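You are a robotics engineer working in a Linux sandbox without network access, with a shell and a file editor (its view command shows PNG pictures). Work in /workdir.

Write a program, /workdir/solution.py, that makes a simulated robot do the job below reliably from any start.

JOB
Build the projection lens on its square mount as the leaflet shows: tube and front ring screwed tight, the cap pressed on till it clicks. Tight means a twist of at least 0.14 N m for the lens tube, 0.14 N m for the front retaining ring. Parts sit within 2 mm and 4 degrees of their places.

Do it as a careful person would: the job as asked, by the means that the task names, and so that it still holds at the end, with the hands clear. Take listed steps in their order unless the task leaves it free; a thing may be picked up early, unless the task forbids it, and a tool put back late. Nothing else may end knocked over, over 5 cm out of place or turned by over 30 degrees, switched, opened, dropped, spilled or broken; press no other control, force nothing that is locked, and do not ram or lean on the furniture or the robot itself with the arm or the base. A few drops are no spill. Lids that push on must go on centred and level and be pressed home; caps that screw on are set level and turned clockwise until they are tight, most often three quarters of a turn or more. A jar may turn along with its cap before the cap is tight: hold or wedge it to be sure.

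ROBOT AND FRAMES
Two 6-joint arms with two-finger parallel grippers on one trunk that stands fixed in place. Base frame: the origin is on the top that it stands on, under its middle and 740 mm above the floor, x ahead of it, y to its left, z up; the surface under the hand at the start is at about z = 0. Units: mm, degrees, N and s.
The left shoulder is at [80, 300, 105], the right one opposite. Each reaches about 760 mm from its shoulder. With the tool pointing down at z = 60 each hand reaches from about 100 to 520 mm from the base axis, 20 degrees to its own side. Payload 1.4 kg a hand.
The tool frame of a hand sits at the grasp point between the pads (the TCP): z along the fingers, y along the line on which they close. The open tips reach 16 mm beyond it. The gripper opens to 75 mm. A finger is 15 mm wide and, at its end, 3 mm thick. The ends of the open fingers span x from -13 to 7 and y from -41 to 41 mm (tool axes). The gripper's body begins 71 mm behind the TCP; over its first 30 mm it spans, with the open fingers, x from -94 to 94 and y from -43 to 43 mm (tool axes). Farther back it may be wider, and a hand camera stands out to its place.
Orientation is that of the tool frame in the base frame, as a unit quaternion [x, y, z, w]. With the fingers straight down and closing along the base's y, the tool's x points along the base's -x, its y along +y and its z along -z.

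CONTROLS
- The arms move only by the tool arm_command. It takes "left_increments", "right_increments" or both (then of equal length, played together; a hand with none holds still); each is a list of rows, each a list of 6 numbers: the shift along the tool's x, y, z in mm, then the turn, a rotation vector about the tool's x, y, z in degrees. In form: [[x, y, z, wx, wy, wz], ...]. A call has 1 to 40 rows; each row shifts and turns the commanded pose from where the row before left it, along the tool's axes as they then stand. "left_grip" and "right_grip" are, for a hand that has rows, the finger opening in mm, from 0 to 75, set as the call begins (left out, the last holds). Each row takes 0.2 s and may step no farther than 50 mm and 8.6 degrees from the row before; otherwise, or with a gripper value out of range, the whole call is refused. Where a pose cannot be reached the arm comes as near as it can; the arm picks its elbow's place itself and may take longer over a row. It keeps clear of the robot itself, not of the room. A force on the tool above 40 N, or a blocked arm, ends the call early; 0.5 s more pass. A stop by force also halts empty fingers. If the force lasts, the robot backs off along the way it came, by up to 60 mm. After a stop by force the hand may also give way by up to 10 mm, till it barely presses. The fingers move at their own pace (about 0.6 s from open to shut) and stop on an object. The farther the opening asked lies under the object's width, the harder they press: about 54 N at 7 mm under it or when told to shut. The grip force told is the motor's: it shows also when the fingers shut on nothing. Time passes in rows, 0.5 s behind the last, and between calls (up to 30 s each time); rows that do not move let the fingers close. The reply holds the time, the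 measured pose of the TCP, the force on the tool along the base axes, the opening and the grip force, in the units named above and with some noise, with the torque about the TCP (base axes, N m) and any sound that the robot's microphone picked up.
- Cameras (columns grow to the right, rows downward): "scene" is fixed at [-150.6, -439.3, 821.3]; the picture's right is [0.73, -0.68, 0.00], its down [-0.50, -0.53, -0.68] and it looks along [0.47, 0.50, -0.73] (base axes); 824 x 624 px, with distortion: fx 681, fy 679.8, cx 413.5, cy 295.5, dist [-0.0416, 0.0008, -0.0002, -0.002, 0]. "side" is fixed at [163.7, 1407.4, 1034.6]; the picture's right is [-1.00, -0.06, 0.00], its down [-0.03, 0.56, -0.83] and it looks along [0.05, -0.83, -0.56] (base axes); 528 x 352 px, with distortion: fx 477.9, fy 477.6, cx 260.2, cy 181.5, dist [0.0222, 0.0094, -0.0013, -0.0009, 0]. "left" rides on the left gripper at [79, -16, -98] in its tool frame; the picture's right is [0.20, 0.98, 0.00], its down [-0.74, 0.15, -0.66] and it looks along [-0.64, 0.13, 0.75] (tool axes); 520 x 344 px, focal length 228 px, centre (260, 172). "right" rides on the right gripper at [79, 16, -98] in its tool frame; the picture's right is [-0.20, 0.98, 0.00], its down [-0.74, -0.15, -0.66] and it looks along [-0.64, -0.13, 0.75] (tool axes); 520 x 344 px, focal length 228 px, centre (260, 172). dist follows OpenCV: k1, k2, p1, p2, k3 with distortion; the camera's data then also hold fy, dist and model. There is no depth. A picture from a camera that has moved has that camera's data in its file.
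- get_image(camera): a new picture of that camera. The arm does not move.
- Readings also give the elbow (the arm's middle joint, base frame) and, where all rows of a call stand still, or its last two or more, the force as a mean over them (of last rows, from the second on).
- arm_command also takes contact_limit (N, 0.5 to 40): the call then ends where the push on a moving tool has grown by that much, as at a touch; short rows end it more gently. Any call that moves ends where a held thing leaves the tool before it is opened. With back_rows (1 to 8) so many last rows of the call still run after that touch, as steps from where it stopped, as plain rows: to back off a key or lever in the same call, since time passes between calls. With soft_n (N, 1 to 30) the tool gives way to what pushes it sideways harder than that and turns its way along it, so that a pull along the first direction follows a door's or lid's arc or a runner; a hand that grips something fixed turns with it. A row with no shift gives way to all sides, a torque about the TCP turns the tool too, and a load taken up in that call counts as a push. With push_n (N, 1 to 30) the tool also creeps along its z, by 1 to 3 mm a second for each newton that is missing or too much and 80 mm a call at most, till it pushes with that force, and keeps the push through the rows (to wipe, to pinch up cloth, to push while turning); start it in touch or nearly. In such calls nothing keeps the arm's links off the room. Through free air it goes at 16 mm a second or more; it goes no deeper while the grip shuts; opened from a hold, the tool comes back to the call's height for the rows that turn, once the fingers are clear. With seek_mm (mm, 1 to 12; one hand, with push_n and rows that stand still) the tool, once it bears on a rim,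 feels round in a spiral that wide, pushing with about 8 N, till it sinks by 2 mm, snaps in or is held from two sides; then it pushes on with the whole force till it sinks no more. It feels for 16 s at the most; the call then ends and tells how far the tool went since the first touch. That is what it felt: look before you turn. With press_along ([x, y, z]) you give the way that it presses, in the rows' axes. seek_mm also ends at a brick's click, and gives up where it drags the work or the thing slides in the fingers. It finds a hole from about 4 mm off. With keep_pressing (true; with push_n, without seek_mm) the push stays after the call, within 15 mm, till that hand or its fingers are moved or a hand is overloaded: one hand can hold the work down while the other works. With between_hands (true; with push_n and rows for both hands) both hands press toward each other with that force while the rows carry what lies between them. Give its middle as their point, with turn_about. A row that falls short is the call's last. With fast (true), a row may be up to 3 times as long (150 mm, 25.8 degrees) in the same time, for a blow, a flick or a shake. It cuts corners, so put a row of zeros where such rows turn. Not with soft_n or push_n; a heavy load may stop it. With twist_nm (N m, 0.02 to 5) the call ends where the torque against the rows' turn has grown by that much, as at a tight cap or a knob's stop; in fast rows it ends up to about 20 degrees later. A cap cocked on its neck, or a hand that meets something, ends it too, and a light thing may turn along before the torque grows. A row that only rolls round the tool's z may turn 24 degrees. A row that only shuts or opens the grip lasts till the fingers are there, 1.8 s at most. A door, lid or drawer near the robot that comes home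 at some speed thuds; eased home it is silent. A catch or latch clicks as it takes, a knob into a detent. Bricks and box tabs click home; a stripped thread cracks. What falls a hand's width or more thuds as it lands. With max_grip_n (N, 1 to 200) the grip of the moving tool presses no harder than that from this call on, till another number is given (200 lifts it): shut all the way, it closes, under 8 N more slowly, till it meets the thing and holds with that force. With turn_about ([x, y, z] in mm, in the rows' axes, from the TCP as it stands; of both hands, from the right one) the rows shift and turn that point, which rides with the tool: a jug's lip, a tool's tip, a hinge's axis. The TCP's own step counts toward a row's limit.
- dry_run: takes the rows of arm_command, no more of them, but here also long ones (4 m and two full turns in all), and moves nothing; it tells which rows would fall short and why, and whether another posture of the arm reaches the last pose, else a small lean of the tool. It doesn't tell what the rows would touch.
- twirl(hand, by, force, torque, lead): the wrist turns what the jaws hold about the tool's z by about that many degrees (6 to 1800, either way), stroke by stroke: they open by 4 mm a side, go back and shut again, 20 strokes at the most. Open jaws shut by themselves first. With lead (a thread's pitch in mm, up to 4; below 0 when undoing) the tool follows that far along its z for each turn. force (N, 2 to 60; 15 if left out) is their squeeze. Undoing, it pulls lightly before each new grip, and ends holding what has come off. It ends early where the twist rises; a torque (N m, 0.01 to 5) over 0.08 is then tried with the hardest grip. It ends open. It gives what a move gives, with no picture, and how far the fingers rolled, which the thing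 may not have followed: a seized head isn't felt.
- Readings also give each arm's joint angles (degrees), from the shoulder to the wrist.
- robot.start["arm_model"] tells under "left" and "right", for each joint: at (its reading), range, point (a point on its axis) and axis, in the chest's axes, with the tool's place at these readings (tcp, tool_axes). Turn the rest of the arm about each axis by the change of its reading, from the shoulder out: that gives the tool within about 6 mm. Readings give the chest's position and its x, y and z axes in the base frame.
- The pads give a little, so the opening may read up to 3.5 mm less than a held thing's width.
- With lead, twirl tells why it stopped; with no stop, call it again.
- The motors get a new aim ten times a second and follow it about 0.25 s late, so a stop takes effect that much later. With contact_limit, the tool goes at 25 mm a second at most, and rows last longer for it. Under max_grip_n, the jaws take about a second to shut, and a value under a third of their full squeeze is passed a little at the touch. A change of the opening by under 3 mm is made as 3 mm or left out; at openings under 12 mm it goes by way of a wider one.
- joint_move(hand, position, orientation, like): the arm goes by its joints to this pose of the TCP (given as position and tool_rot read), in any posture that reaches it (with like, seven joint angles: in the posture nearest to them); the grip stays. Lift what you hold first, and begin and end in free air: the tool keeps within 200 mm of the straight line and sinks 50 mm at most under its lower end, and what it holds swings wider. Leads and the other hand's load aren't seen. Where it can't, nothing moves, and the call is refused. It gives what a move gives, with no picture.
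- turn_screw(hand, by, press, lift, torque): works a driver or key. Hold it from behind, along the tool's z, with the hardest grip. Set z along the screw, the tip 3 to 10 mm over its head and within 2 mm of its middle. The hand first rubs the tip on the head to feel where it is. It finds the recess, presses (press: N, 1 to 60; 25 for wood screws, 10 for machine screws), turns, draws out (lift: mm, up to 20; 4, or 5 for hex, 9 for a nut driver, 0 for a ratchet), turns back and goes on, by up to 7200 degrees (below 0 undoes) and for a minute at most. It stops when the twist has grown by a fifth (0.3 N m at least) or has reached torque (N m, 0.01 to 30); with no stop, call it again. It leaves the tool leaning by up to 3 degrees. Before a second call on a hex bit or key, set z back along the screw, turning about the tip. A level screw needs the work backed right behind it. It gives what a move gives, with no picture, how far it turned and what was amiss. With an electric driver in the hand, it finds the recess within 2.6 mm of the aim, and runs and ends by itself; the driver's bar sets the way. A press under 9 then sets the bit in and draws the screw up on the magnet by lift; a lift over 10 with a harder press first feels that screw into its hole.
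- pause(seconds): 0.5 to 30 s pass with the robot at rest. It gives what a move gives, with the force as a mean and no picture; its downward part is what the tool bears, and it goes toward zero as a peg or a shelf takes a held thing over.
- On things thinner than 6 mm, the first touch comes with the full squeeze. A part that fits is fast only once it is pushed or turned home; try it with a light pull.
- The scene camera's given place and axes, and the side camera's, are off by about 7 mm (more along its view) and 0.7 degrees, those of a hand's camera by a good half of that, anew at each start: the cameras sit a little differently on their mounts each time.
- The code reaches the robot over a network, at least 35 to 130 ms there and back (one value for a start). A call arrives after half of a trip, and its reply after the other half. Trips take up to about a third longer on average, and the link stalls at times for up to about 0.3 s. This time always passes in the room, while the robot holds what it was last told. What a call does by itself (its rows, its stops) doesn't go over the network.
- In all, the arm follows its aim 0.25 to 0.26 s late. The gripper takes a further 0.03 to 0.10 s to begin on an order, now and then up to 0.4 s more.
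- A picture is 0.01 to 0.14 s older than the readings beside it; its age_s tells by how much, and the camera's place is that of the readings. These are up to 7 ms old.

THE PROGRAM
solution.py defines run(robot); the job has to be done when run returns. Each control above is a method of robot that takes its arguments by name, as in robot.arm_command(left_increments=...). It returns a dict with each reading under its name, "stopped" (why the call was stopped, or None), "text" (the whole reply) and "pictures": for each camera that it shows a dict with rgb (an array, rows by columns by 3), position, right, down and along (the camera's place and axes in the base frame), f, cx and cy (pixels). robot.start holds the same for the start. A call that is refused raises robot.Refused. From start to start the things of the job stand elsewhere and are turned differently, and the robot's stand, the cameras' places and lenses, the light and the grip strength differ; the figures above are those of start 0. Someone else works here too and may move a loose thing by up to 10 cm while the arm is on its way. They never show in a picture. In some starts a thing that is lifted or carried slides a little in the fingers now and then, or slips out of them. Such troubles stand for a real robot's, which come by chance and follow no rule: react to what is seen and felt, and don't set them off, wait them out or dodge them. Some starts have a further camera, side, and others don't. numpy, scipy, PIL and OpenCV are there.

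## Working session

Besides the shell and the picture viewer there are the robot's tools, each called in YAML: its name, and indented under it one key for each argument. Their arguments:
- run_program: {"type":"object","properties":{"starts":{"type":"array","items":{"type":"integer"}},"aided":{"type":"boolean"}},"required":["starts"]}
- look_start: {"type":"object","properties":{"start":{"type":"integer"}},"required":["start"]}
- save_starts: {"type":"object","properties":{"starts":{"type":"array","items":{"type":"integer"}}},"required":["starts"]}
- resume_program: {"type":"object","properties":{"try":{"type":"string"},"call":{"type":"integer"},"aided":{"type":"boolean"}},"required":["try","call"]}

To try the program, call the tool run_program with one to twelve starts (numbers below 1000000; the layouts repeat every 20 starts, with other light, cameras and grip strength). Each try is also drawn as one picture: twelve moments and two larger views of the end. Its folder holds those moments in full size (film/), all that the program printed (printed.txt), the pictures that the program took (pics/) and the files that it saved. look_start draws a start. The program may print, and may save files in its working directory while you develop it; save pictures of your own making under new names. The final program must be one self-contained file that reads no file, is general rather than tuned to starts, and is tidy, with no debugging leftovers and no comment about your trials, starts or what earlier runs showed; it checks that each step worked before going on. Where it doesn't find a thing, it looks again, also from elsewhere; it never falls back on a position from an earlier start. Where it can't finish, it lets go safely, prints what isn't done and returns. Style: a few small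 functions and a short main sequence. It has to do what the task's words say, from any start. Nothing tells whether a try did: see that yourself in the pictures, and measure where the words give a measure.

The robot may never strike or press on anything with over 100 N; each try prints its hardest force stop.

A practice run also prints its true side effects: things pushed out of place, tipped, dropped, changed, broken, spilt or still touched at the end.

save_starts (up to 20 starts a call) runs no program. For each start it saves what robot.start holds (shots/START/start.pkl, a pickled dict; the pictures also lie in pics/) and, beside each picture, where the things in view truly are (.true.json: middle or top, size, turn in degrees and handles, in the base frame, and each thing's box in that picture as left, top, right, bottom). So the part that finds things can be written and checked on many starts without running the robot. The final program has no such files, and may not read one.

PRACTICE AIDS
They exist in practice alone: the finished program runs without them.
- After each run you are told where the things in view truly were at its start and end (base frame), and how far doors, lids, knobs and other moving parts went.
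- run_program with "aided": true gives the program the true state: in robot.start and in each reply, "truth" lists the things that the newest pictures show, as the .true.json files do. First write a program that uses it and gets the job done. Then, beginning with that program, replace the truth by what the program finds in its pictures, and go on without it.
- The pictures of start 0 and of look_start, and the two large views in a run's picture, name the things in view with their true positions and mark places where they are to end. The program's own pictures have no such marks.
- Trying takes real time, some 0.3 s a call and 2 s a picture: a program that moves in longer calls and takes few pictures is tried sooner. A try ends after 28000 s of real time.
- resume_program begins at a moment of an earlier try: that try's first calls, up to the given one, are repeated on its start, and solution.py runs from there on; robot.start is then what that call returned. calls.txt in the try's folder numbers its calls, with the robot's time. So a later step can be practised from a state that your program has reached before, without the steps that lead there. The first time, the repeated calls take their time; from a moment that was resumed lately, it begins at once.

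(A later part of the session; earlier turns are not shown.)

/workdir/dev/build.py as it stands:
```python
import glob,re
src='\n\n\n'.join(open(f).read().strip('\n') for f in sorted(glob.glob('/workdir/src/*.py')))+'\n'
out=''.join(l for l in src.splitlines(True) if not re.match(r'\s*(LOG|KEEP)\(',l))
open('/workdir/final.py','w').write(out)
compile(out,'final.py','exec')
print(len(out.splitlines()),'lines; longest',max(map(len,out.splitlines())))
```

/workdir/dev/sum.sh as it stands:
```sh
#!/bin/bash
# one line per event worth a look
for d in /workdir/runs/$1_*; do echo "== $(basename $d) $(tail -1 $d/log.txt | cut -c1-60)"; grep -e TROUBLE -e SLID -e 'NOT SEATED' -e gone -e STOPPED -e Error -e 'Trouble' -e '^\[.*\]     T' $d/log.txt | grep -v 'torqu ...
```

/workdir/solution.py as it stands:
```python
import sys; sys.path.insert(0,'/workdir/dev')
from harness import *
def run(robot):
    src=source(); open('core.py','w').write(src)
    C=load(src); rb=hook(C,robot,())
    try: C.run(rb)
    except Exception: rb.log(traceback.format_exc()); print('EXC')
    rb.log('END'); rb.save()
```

run_program:
  starts: [66,34,73,74,75,76,77,78,79,80,81,82]
  aided: true

```text
start 66: the program ran to its end; ended at 1238 s after 694 calls; force stops 0; side effects: none; picture: runs/037_start66/film.png
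truly, at the start (base frame, mm): blue lens cell middle [269.0, 24.0, 8.0], turned 136.0 degrees; spacer ring middle [446.0, -382.0, 8.0], turned -172.0 degrees; gold lens cell middle [256.0, -44.0, 9.0], turned 84.0 degrees; aperture stop middle [413.0, -112.0, 7.0], turned 80.0 degrees; red lens cell middle [334.0, -57.0, 7.0], turned -31.0 degrees; ribbed grip ring middle [438.0, 127.0, 13.0], turned -94.0 degrees; lens tube middle [316.0, -459.0, 23.0], turned -95.0 degrees; front retaining ring middle [442.0, -241.0, 10.0], turned -79.0 degrees; orange dust cap middle [465.0, 2.0, 6.0], turned -74.0 degrees; square lens mount middle [330.0, -160.0, 16.0], turned -90.0 degrees; lens leaflet middle [624.0, -113.0, 133.0], turned -88.0 degrees; sealed lens paper pack middle [660.0, 230.0, 23.0], turned -85.0 degrees; dust blower middle [665.0, -510.0, 66.0], turned -90.0 degrees; rework bin middle [660.0, 620.0, 38.0], turned -90.0 degrees
truly, at the end (base frame, mm): blue lens cell middle [330.0, -160.0, 27.0], turned 104.0 degrees; spacer ring middle [330.0, -160.0, 38.0], turned -31.0 degrees; gold lens cell middle [329.0, -160.0, 50.0], turned 55.0 degrees; aperture stop middle [330.0, -160.0, 61.0], turned -16.0 degrees; red lens cell middle [330.0, -160.0, 71.0], turned -55.0 degrees; ribbed grip ring middle [329.0, -160.0, 42.0], turned -69.0 degrees; lens tube middle [330.0, -160.0, 47.0], turned -159.0 degrees; front retaining ring middle [330.0, -160.0, 82.0], turned 40.0 degrees; orange dust cap middle [330.0, -160.0, 91.0], turned -98.0 degrees; square lens mount middle [330.0, -160.0, 16.0], turned -91.0 degrees; lens leaflet middle [624.0, -113.0, 133.0], turned -88.0 degrees
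The lens is built: tube and front ring are tight, and the cap has clicked.

start 34: the program ran to its end; ended at 1232 s after 623 calls; force stops 0; side effects: none; picture: runs/037_start34/film.png
truly, at the start (base frame, mm): blue lens cell middle [293.0, 391.0, 8.0], turned 57.0 degrees; spacer ring middle [438.0, -88.0, 8.0], turned -124.0 degrees; gold lens cell middle [346.0, 135.0, 9.0], turned 55.0 degrees; aperture stop middle [160.0, 96.0, 7.0], turned 15.0 degrees; red lens cell middle [451.0, 76.0, 7.0], turned -3.0 degrees; ribbed grip ring middle [218.0, 280.0, 13.0], turned -146.0 degrees; lens tube middle [364.0, -346.0, 23.0], turned 74.0 degrees; front retaining ring middle [324.0, -134.0, 10.0], turned -80.0 degrees; orange dust cap middle [406.0, 241.0, 6.0], turned -82.0 degrees; dust blower middle [665.0, -310.0, 66.0], turned -90.0 degrees; square lens mount middle [330.0, 40.0, 16.0], turned -90.0 degrees; sealed lens paper pack middle [660.0, 430.0, 23.0], turned -85.0 degrees; lens leaflet middle [604.0, 57.0, 133.0], turned -87.0 degrees
truly, at the end (base frame, mm): blue lens cell middle [330.0, 40.0, 27.0], turned -4.0 degrees; spacer ring middle [330.0, 40.0, 38.0], turned -166.0 degrees; gold lens cell middle [330.0, 41.0, 50.0], turned 86.0 degrees; aperture stop middle [330.0, 40.0, 61.0], turned 32.0 degrees; red lens cell middle [330.0, 40.0, 71.0], turned 56.0 degrees; ribbed grip ring middle [330.0, 40.0, 42.0], turned -99.0 degrees; lens tube middle [330.0, 40.0, 47.0], turned -70.0 degrees; front retaining ring middle [330.0, 40.0, 82.0], turned 69.0 degrees; orange dust cap middle [330.0, 40.0, 91.0], turned -40.0 degrees; square lens mount middle [330.0, 40.0, 16.0], turned -91.0 degrees; dust blower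 middle [665.0, -310.0, 66.0], turned -90.0 degrees; sealed lens paper pack middle [660.0, 430.0, 23.0], turned -85.0 degrees
The lens is built: tube and front ring are tight, and the cap has clicked.

start 73: the program ran to its end; ended at 1365 s after 755 calls; force stops 0; side effects: none; picture: runs/037_start73/film.png
truly, at the start (base frame, mm): blue lens cell middle [362.0, -130.0, 8.0], turned -122.0 degrees; spacer ring middle [407.0, -196.0, 8.0], turned 150.0 degrees; gold lens cell middle [529.0, 236.0, 9.0], turned -102.0 degrees; aperture stop middle [398.0, 7.0, 7.0], turned 2.0 degrees; red lens cell middle [196.0, 189.0, 7.0], turned -100.0 degrees; ribbed grip ring middle [430.0, 213.0, 13.0], turned -95.0 degrees; lens tube middle [265.0, -332.0, 23.0], turned -51.0 degrees; front retaining ring middle [272.0, -221.0, 10.0], turned -16.0 degrees; orange dust cap middle [277.0, 29.0, 6.0], turned -127.0 degrees; square lens mount middle [330.0, -60.0, 16.0], turned -90.0 degrees; sealed lens paper pack middle [660.0, 330.0, 23.0], turned -85.0 degrees; lens leaflet middle [621.0, -89.0, 133.0], turned -82.0 degrees; dust blower middle [665.0, -410.0, 66.0], turned -90.0 degrees
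truly, at the end (base frame, mm): blue lens cell middle [330.0, -60.0, 27.0], turned -5.0 degrees; spacer ring middle [330.0, -60.0, 38.0], turned 99.0 degrees; gold lens cell middle [330.0, -60.0, 50.0], turned 176.0 degrees; aperture stop middle [330.0, -60.0, 61.0], turned -30.0 degrees; red lens cell middle [330.0, -60.0, 71.0], turned 60.0 degrees; ribbed grip ring middle [330.0, -60.0, 42.0], turned -157.0 degrees; lens tube middle [330.0, -60.0, 47.0], turned 170.0 degrees; front retaining ring middle [330.0, -60.0, 82.0], turned 2.0 degrees; orange dust cap middle [330.0, -60.0, 91.0], turned -111.0 degrees; square lens mount middle [330.0, -60.0, 16.0], turned -91.0 degrees; sealed lens paper pack middle [660.0, 330.0, 23.0], turned -85.0 degrees; dust blower middle [665.0, -410.0, 66.0], turned -90.0 degrees
The lens is built: tube and front ring are tight, and the cap has clicked.

start 74: the program ran to its end; ended at 1205 s after 595 calls; force stops 0; side effects: none; picture: runs/037_start74/film.png
truly, at the start (base frame, mm): blue lens cell middle [293.0, 391.0, 8.0], turned 57.0 degrees; spacer ring middle [438.0, -88.0, 8.0], turned -124.0 degrees; gold lens cell middle [346.0, 135.0, 9.0], turned 55.0 degrees; aperture stop middle [160.0, 96.0, 7.0], turned 15.0 degrees; red lens cell middle [451.0, 76.0, 7.0], turned -3.0 degrees; ribbed grip ring middle [218.0, 280.0, 13.0], turned -146.0 degrees; lens tube middle [364.0, -346.0, 23.0], turned 74.0 degrees; front retaining ring middle [324.0, -134.0, 10.0], turned -80.0 degrees; orange dust cap middle [406.0, 241.0, 6.0], turned -82.0 degrees; dust blower middle [665.0, -310.0, 66.0], turned -90.0 degrees; square lens mount middle [330.0, 40.0, 16.0], turned -90.0 degrees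; sealed lens paper pack middle [660.0, 430.0, 23.0], turned -85.0 degrees; lens leaflet middle [604.0, 57.0, 133.0], turned -87.0 degrees
truly, at the end (base frame, mm): blue lens cell middle [330.0, 40.0, 27.0], turned -9.0 degrees; spacer ring middle [330.0, 40.0, 38.0], turned 74.0 degrees; gold lens cell middle [330.0, 40.0, 50.0], turned 41.0 degrees; aperture stop middle [330.0, 40.0, 61.0], turned 38.0 degrees; red lens cell middle [330.0, 40.0, 71.0], turned 74.0 degrees; ribbed grip ring middle [329.0, 40.0, 42.0], turned -97.0 degrees; lens tube middle [330.0, 40.0, 47.0], turned -74.0 degrees; front retaining ring middle [330.0, 40.0, 82.0], turned 75.0 degrees; orange dust cap middle [330.0, 40.0, 91.0], turned -27.0 degrees; square lens mount middle [330.0, 40.0, 16.0], turned -91.0 degrees; dust blower middle [665.0, -310.0, 66.0], turned -90.0 degrees; sealed lens paper pack middle [660.0, 430.0, 23.0], turned -85.0 degrees; lens leaflet middle [604.0, 57.0, 133.0], turned -87.0 degrees
The lens is built: tube and front ring are tight, and the cap has clicked.

start 75: the program ran to its end; ended at 1368 s after 730 calls; force stops 0; side effects: none; picture: runs/037_start75/film.png
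truly, at the start (base frame, mm): blue lens cell middle [260.0, 103.0, 8.0], turned -29.0 degrees; spacer ring middle [398.0, -182.0, 8.0], turned -89.0 degrees; gold lens cell middle [395.0, -89.0, 9.0], turned 95.0 degrees; aperture stop middle [396.0, -29.0, 7.0], turned -116.0 degrees; red lens cell middle [152.0, 98.0, 7.0], turned -25.0 degrees; ribbed grip ring middle [268.0, 287.0, 13.0], turned -95.0 degrees; lens tube middle [415.0, -279.0, 23.0], turned -162.0 degrees; front retaining ring middle [194.0, -79.0, 10.0], turned -86.0 degrees; orange dust cap middle [343.0, 198.0, 6.0], turned -122.0 degrees; dust blower middle [665.0, -310.0, 66.0], turned -90.0 degrees; square lens mount middle [330.0, 40.0, 16.0], turned -90.0 degrees; sealed lens paper pack middle [660.0, 430.0, 23.0], turned -85.0 degrees; lens leaflet middle [618.0, 6.0, 133.0], turned -92.0 degrees
truly, at the end (base frame, mm): blue lens cell middle [330.0, 39.0, 27.0], turned -28.0 degrees; gold lens cell middle [329.0, 40.0, 50.0], turned -67.0 degrees; aperture stop middle [330.0, 40.0, 61.0], turned -88.0 degrees; red lens cell middle [330.0, 40.0, 71.0], turned -16.0 degrees; ribbed grip ring middle [329.0, 40.0, 42.0], turned 174.0 degrees; lens tube middle [330.0, 40.0, 47.0], turned -78.0 degrees; front retaining ring middle [330.0, 40.0, 82.0], turned -69.0 degrees; orange dust cap middle [330.0, 40.0, 91.0], turned -55.0 degrees; square lens mount middle [330.0, 40.0, 16.0], turned -90.0 degrees; sealed lens paper pack middle [660.0, 430.0, 23.0], turned -85.0 degrees; dust blower middle [665.0, -310.0, 66.0], turned -90.0 degrees
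The lens is built: tube and front ring are tight, and the cap has clicked.

start 76: the program ran to its end; ended at 1121 s after 560 calls; force stops 0; side effects: none; picture: runs/037_start76/film.png
truly, at the start (base frame, mm): blue lens cell middle [124.0, -99.0, 8.0], turned -20.0 degrees; spacer ring middle [272.0, -165.0, 8.0], turned -88.0 degrees; gold lens cell middle [224.0, 345.0, 9.0], turned -94.0 degrees; aperture stop middle [332.0, -453.0, 7.0], turned -50.0 degrees; red lens cell middle [225.0, 127.0, 7.0], turned 85.0 degrees; ribbed grip ring middle [182.0, 213.0, 13.0], turned -54.0 degrees; lens tube middle [254.0, -338.0, 23.0], turned 82.0 degrees; front retaining ring middle [164.0, -218.0, 10.0], turned -127.0 degrees; orange dust cap middle [348.0, 6.0, 6.0], turned -132.0 degrees; sealed lens paper pack middle [560.0, 330.0, 23.0], turned -85.0 degrees; lens leaflet middle [525.0, -148.0, 133.0], turned -96.0 degrees; square lens mount middle [230.0, -60.0, 16.0], turned -90.0 degrees
truly, at the end (base frame, mm): blue lens cell middle [230.0, -60.0, 27.0], turned -36.0 degrees; spacer ring middle [229.0, -60.0, 38.0], turned -66.0 degrees; gold lens cell middle [229.0, -60.0, 50.0], turned 170.0 degrees; red lens cell middle [230.0, -60.0, 71.0], turned 114.0 degrees; ribbed grip ring middle [230.0, -60.0, 42.0], turned 60.0 degrees; lens tube middle [230.0, -60.0, 47.0], turned -142.0 degrees; front retaining ring middle [230.0, -60.0, 82.0], turned -80.0 degrees; orange dust cap middle [230.0, -60.0, 91.0], turned 161.0 degrees; square lens mount middle [230.0, -60.0, 16.0], turned -91.0 degrees; sealed lens paper pack middle [560.0, 330.0, 23.0], turned -85.0 degrees; lens leaflet middle [525.0, -148.0, 133.0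], turned -96.0 degrees; dust blower middle [565.0, -410.0, 66.0], turned -90.0 degrees
The lens is built: tube and front ring are tight, and the cap has clicked.

start 77: the program ran to its end; ended at 1102 s after 560 calls; force stops 0; side effects: none; picture: runs/037_start77/film.png
truly, at the start (base frame, mm): blue lens cell middle [246.0, 170.0, 8.0], turned -28.0 degrees; spacer ring middle [421.0, -179.0, 8.0], turned -57.0 degrees; gold lens cell middle [315.0, 38.0, 9.0], turned 138.0 degrees; aperture stop middle [375.0, -389.0, 7.0], turned -120.0 degrees; red lens cell middle [159.0, -25.0, 7.0], turned 87.0 degrees; ribbed grip ring middle [379.0, 308.0, 13.0], turned -105.0 degrees; lens tube middle [236.0, -268.0, 32.0], turned -91.0 degrees; front retaining ring middle [306.0, -136.0, 10.0], turned -115.0 degrees; orange dust cap middle [416.0, 70.0, 6.0], turned 99.0 degrees; square lens mount middle [330.0, -60.0, 16.0], turned -90.0 degrees; sealed lens paper pack middle [660.0, 330.0, 23.0], turned -85.0 degrees; dust blower middle [665.0, -410.0, 66.0], turned -90.0 degrees; lens leaflet middle [611.0, -47.0, 133.0], turned -96.0 degrees
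truly, at the end (base frame, mm): blue lens cell middle [330.0, -60.0, 27.0], turned 47.0 degrees; spacer ring middle [330.0, -60.0, 38.0], turned -126.0 degrees; gold lens cell middle [330.0, -60.0, 50.0], turned 126.0 degrees; aperture stop middle [330.0, -60.0, 61.0], turned -63.0 degrees; red lens cell middle [330.0, -60.0, 71.0], turned 53.0 degrees; ribbed grip ring middle [330.0, -60.0, 42.0], turned 166.0 degrees; lens tube middle [330.0, -60.0, 47.0], turned -60.0 degrees; front retaining ring middle [330.0, -60.0, 82.0], turned -1.0 degrees; orange dust cap middle [330.0, -60.0, 91.0], turned 80.0 degrees; square lens mount middle [330.0, -60.0, 16.0], turned -90.0 degrees; dust blower middle [665.0, -410.0, 66.0], turned -90.0 degrees; sealed lens paper pack middle [660.0, 330.0, 23.0], turned -85.0 degrees
The lens is built: tube and front ring are tight, and the cap has clicked.

start 78: the program ran to its end; ended at 1215 s after 623 calls; force stops 0; side effects: none; picture: runs/037_start78/film.png
truly, at the start (base frame, mm): blue lens cell middle [162.0, 196.0, 8.0], turned 110.0 degrees; spacer ring middle [321.0, -101.0, 8.0], turned 172.0 degrees; gold lens cell middle [250.0, 66.0, 9.0], turned -160.0 degrees; aperture stop middle [294.0, -218.0, 7.0], turned -152.0 degrees; red lens cell middle [345.0, 1.0, 7.0], turned -93.0 degrees; ribbed grip ring middle [352.0, 368.0, 13.0], turned 141.0 degrees; lens tube middle [320.0, -301.0, 23.0], turned -106.0 degrees; front retaining ring middle [212.0, -99.0, 10.0], turned -126.0 degrees; orange dust cap middle [257.0, 217.0, 6.0], turned 59.0 degrees; dust blower middle [615.0, -360.0, 66.0], turned -90.0 degrees; sealed lens paper pack middle [610.0, 380.0, 23.0], turned -85.0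 degrees; lens leaflet middle [561.0, -11.0, 133.0], turned -80.0 degrees; square lens mount middle [280.0, -10.0, 16.0], turned -90.0 degrees
truly, at the end (base frame, mm): blue lens cell middle [280.0, -10.0, 27.0], turned 52.0 degrees; spacer ring middle [280.0, -10.0, 38.0], turned 172.0 degrees; gold lens cell middle [280.0, -10.0, 50.0], turned 158.0 degrees; aperture stop middle [280.0, -10.0, 61.0], turned -164.0 degrees; red lens cell middle [280.0, -10.0, 71.0], turned -45.0 degrees; ribbed grip ring middle [280.0, -10.0, 42.0], turned -20.0 degrees; lens tube middle [280.0, -10.0, 47.0], turned 59.0 degrees; front retaining ring middle [280.0, -10.0, 82.0], turned -126.0 degrees; orange dust cap middle [280.0, -10.0, 91.0], turned 4.0 degrees; square lens mount middle [280.0, -10.0, 16.0], turned -91.0 degrees; dust blower middle [615.0, -360.0, 66.0], turned -90.0 degrees; sealed lens paper pack middle [610.0, 380.0, 23.0], turned -85.0 degrees
The lens is built: tube and front ring are tight, and the cap has clicked.

start 79: the program ran to its end; ended at 921 s after 492 calls; force stops 0; side effects: none; picture: runs/037_start79/film.png
truly, at the start (base frame, mm): blue lens cell middle [145.0, -182.0, 8.0], turned -10.0 degrees; spacer ring middle [265.0, -262.0, 8.0], turned -128.0 degrees; gold lens cell middle [92.0, 60.0, 9.0], turned 138.0 degrees; aperture stop middle [366.0, -131.0, 7.0], turned -108.0 degrees; red lens cell middle [338.0, -284.0, 7.0], turned 95.0 degrees; ribbed grip ring middle [233.0, 95.0, 13.0], turned 168.0 degrees; lens tube middle [293.0, -460.0, 32.0], turned -115.0 degrees; front retaining ring middle [183.0, -243.0, 10.0], turned -92.0 degrees; orange dust cap middle [394.0, -43.0, 6.0], turned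 48.0 degrees; square lens mount middle [280.0, -160.0, 16.0], turned -90.0 degrees; lens leaflet middle [573.0, -158.0, 133.0], turned -95.0 degrees; sealed lens paper pack middle [610.0, 230.0, 23.0], turned -85.0 degrees; dust blower middle [615.0, -510.0, 66.0], turned -90.0 degrees; rework bin middle [610.0, 620.0, 38.0], turned -90.0 degrees
truly, at the end (base frame, mm): blue lens cell middle [280.0, -160.0, 27.0], turned -29.0 degrees; spacer ring middle [280.0, -160.0, 38.0], turned -111.0 degrees; gold lens cell middle [279.0, -160.0, 50.0], turned 63.0 degrees; aperture stop middle [280.0, -160.0, 61.0], turned 160.0 degrees; red lens cell middle [279.0, -160.0, 71.0], turned 122.0 degrees; ribbed grip ring middle [279.0, -160.0, 42.0], turned 152.0 degrees; lens tube middle [280.0, -160.0, 47.0], turned -51.0 degrees; front retaining ring middle [280.0, -160.0, 82.0], turned -38.0 degrees; orange dust cap middle [280.0, -160.0, 91.0], turned -32.0 degrees; square lens mount middle [280.0, -160.0, 16.0], turned -91.0 degrees; lens leaflet middle [573.0, -158.0, 133.0], turned -95.0 degrees; sealed lens paper pack middle [610.0, 230.0, 23.0], turned -85.0 degrees; dust blower middle [615.0, -510.0, 66.0], turned -90.0 degrees
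The lens is built: tube and front ring are tight, and the cap has clicked.

start 80: the program ran to its end; ended at 1172 s after 586 calls; force stops 0; side effects: none; picture: runs/037_start80/film.png
truly, at the start (base frame, mm): blue lens cell middle [406.0, 75.0, 8.0], turned -148.0 degrees; spacer ring middle [382.0, -163.0, 8.0], turned -123.0 degrees; gold lens cell middle [208.0, 210.0, 9.0], turned -142.0 degrees; aperture stop middle [314.0, -61.0, 7.0], turned 142.0 degrees; red lens cell middle [251.0, 42.0, 7.0], turned -166.0 degrees; ribbed grip ring middle [210.0, 370.0, 13.0], turned 163.0 degrees; lens tube middle [393.0, -332.0, 23.0], turned 89.0 degrees; front retaining ring middle [380.0, -57.0, 10.0], turned -85.0 degrees; orange dust cap middle [392.0, 311.0, 6.0], turned 161.0 degrees; square lens mount middle [330.0, 40.0, 16.0], turned -90.0 degrees; dust blower middle [665.0, -310.0, 66.0], turned -90.0 degrees; sealed lens paper pack middle [660.0, 430.0, 23.0], turned -85.0 degrees; lens leaflet middle [627.0, 60.0, 133.0], turned -97.0 degrees
truly, at the end (base frame, mm): blue lens cell middle [330.0, 40.0, 27.0], turned 166.0 degrees; spacer ring middle [330.0, 40.0, 38.0], turned -45.0 degrees; gold lens cell middle [330.0, 40.0, 50.0], turned -162.0 degrees; aperture stop middle [330.0, 40.0, 61.0], turned 111.0 degrees; red lens cell middle [330.0, 40.0, 71.0], turned -84.0 degrees; ribbed grip ring middle [330.0, 40.0, 42.0], turned 122.0 degrees; lens tube middle [330.0, 40.0, 47.0], turned 12.0 degrees; front retaining ring middle [330.0, 40.0, 82.0], turned -112.0 degrees; orange dust cap middle [330.0, 40.0, 91.0], turned 119.0 degrees; square lens mount middle [330.0, 40.0, 16.0], turned -91.0 degrees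; sealed lens paper pack middle [660.0, 430.0, 23.0], turned -85.0 degrees; dust blower middle [665.0, -310.0, 66.0], turned -90.0 degrees
The lens is built: tube and front ring are tight, and the cap has clicked.

start 81: the program ran to its end; ended at 1097 s after 561 calls; force stops 0; side effects: none; picture: runs/037_start81/film.png
truly, at the start (base frame, mm): blue lens cell middle [230.0, 81.0, 8.0], turned 81.0 degrees; spacer ring middle [414.0, -169.0, 8.0], turned -96.0 degrees; gold lens cell middle [167.0, -119.0, 9.0], turned -109.0 degrees; aperture stop middle [360.0, -36.0, 7.0], turned -2.0 degrees; red lens cell middle [201.0, -10.0, 7.0], turned 163.0 degrees; ribbed grip ring middle [393.0, 352.0, 13.0], turned 40.0 degrees; lens tube middle [238.0, -203.0, 23.0], turned -105.0 degrees; front retaining ring middle [251.0, -101.0, 10.0], turned -61.0 degrees; orange dust cap middle [293.0, 165.0, 6.0], turned -110.0 degrees; dust blower middle [665.0, -310.0, 66.0], turned -90.0 degrees; square lens mount middle [330.0, 40.0, 16.0], turned -90.0 degrees; sealed lens paper pack middle [660.0, 430.0, 23.0], turned -85.0 degrees; lens leaflet middle [610.0, 59.0, 133.0], turned -88.0 degrees
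truly, at the end (base frame, mm): blue lens cell middle [330.0, 40.0, 27.0], turned 86.0 degrees; spacer ring middle [330.0, 40.0, 38.0], turned -117.0 degrees; gold lens cell middle [330.0, 40.0, 50.0], turned -78.0 degrees; aperture stop middle [330.0, 40.0, 61.0], turned 15.0 degrees; red lens cell middle [330.0, 40.0, 71.0], turned 180.0 degrees; ribbed grip ring middle [329.0, 40.0, 42.0], turned -3.0 degrees; lens tube middle [330.0, 40.0, 47.0], turned 41.0 degrees; front retaining ring middle [330.0, 40.0, 82.0], turned -41.0 degrees; orange dust cap middle [330.0, 40.0, 91.0], turned -139.0 degrees; square lens mount middle [330.0, 40.0, 16.0], turned -91.0 degrees; sealed lens paper pack middle [660.0, 430.0, 23.0], turned -85.0 degrees; dust blower middle [665.0, -310.0, 66.0], turned -90.0 degrees
The lens is built: tube and front ring are tight, and the cap has clicked.

start 82: the program ran to its end; ended at 1155 s after 608 calls; force stops 0; side effects: none; picture: runs/037_start82/film.png
truly, at the start (base frame, mm): blue lens cell middle [102.0, -111.0, 8.0], turned 7.0 degrees; spacer ring middle [220.0, -258.0, 8.0], turned -105.0 degrees; gold lens cell middle [198.0, 216.0, 9.0], turned 113.0 degrees; aperture stop middle [173.0, -90.0, 7.0], turned -122.0 degrees; red lens cell middle [302.0, -76.0, 7.0], turned -121.0 degrees; ribbed grip ring middle [162.0, 120.0, 13.0], turned -69.0 degrees; lens tube middle [221.0, -494.0, 23.0], turned 138.0 degrees; front retaining ring middle [173.0, -345.0, 10.0], turned -117.0 degrees; orange dust cap middle [297.0, 23.0, 6.0], turned -108.0 degrees; sealed lens paper pack middle [560.0, 230.0, 23.0], turned -85.0 degrees; lens leaflet middle [496.0, -87.0, 133.0], turned -86.0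 degrees; square lens mount middle [230.0, -160.0, 16.0], turned -90.0 degrees; dust blower middle [565.0, -510.0, 66.0], turned -90.0 degrees; rework bin middle [560.0, 620.0, 38.0], turned -90.0 degrees
truly, at the end (base frame, mm): blue lens cell middle [230.0, -160.0, 27.0], turned 12.0 degrees; spacer ring middle [230.0, -160.0, 38.0], turned -130.0 degrees; gold lens cell middle [230.0, -160.0, 50.0], turned 43.0 degrees; aperture stop middle [230.0, -160.0, 61.0], turned -175.0 degrees; red lens cell middle [230.0, -160.0, 71.0], turned -170.0 degrees; ribbed grip ring middle [230.0, -161.0, 42.0], turned -78.0 degrees; lens tube middle [230.0, -160.0, 47.0], turned -53.0 degrees; front retaining ring middle [230.0, -160.0, 82.0], turned -29.0 degrees; orange dust cap middle [230.0, -160.0, 91.0], turned -150.0 degrees; square lens mount middle [230.0, -160.0, 16.0], turned -91.0 degrees; sealed lens paper pack middle [560.0, 230.0, 23.0], turned -85.0 degrees; dust blower middle [565.0, -510.0, 66.0], turned -90.0 degrees; lens leaflet middle [496.0, -87.0, 133.0], turned -86.0 degrees
The lens is built: tube and front ring are tight, and the cap has clicked.
```

```bash
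cd /workdir && bash dev/sum.sh 037 150; python3 dev/build.py && cp final.py solution.py && wc -l solution.py && awk 'length>120' solution.py | wc -l; grep -n -e ' $' -e LOG -e KEEP -e TRUE -e truth -e 'open(' -e 'sys\.' solution.py; python3 -m pyflakes solution.py 2>&1 | head
```

```text
== 037_start34 [623 p95 1232s] END
== 037_start66 [694 p95 1238s] END
[202 p52 330s] STOPPED stopped in row 7 (right hand): the held thing left the tool; the commanded pose is now the measured one
[202 p52 330s] TROUBLE stopped in row 7 (right hand): the held thing left the tool; the commanded pose is now the measured one
[203 p53 330s]     T[ -1. 104.   0.] 0 -36.0
[210 p54 339s]   NOT SEATED red lens cell 0.41 [-5.11 -1.57 67.94] 13.46
[494 p75 841s]   NOT SEATED ribbed grip ring 0.92 [-0.6   0.22 66.55] 2.48
[524 p79 884s]   NOT SEATED ribbed grip ring 0.95 [-0.3   0.15 68.24] 5.64
== 037_start73 [755 p103 1365s] END
[225 p55 403s]   NOT SEATED aperture stop 1.0 [-1.9  -1.45 57.31] 11.9
[237 p56 426s]   SLID 0.5
[253 p59 445s]   NOT SEATED aperture stop 0.98 [-2.1  -1.5  58.64] 11.52
[266 p60 469s]   SLID 0.5
[354 p69 573s] TROUBLE the fingers did not close on the lens tube
[355 p70 573s]     T[  19.  -336.    -8.5] 94 46.0
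[362 p71 584s]   NOT SEATED lens tube 0.38 [ 2.52  1.86 20.62] 12.25
== 037_start74 [595 p94 1205s] END
== 037_start75 [730 p139 1368s] END
[208 p53 395s]   SLID 0.31
[262 p62 490s]   gone T[  85.  -319.    -8.5] 94 -162.0
[531 p98 977s] TROUBLE the fingers did not close on the front retaining ring
[532 p99 977s]     T[-71. -97.   0.] 0 -86.0
[539 p100 989s]   NOT SEATED front retaining ring 0.38 [-3.51 -1.19 73.82] 11.7
== 037_start76 [560 p90 1121s] END
== 037_start77 [560 p89 1102s] END
[152 p45 275s] TROUBLE the fingers did not close on the gold lens cell
[153 p46 275s]     T[  2.  147.    0.5] 0 143.0
[160 p47 287s]   NOT SEATED gold lens cell 0.5 [-6.22 -3.44 46.08] 21.88
== 037_start78 [623 p94 1215s] END
== 037_start79 [492 p76 921s] END
== 037_start80 [586 p88 1172s] END
[455 p77 863s]   NOT SEATED front retaining ring 0.74 [-1.31  1.73 77.03] 6.68
== 037_start81 [561 p84 1097s] END
== 037_start82 [608 p99 1155s] END
1384 lines; longest 118
1384 solution.py
0
python3.13: No module named pyflakes
```

```bash
cd /workdir && for s in 66 73 75 76 79 82; do echo == $s; grep -e '  stroke' -e '  press' -e 'after orange' runs/037_start$s/log.txt | awk '/stroke/{printf "%s/%s ", $5,$6} /press/{p=$5"/"$6} END{print "\n  last press", p}'; done
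```

```text
== 66
179.37/0.1 358.92/0.11 537.44/0.09 716.71/0.05 895.67/0.08 1073.96/0.27 1089.08/0.47 179.1/0.08 358.48/0.08 537.62/0.07 716.84/0.07 896.43/0.09 1074.15/0.28 1093.99/0.45 
  last press 36/21.5
== 73
179.25/0.11 358.16/0.09 537.1/0.12 716.39/0.09 895.26/0.12 1072.86/0.29 1090.24/0.45 178.94/0.08 357.61/0.1 536.79/0.09 716.18/0.08 895.48/0.13 1073.49/0.29 1085.34/0.56 
  last press 36/17.9
== 75
179.35/0.13 358.25/0.12 537.47/0.11 716.45/0.09 895.79/0.07 1073.96/0.3 1093.5/0.48 179.34/0.11 358.51/0.12 537.75/0.09 716.72/0.1 895.93/0.1 1074.13/0.29 1087.81/0.66 
  last press 44/21.7
== 76
179.62/0.07 358.89/0.09 538.28/0.08 717.4/0.1 896.78/0.12 1074.96/0.23 1087.28/0.47 179.13/0.08 357.92/0.05 537.24/0.03 716.74/0.13 896.26/0.08 1074.27/0.29 1085.61/0.51 
  last press 16/10.0
== 79
179.06/0.07 358.01/0.12 537.5/0.1 716.38/0.12 895.48/0.09 1073.27/0.3 1082.71/0.52 178.95/0.1 358.02/0.1 537.24/0.05 715.88/0.07 894.88/0.1 1073.3/0.25 1087.23/0.53 
  last press 28/20.1
== 82
179.04/0.08 357.95/0.13 537.03/0.08 715.83/0.1 894.33/0.12 1072.18/0.27 1088.93/0.49 178.4/0.12 357.37/0.09 536.19/0.08 715.09/0.12 894.16/0.1 1071.89/0.29 1087.92/0.48 
  last press 16/14.2
```

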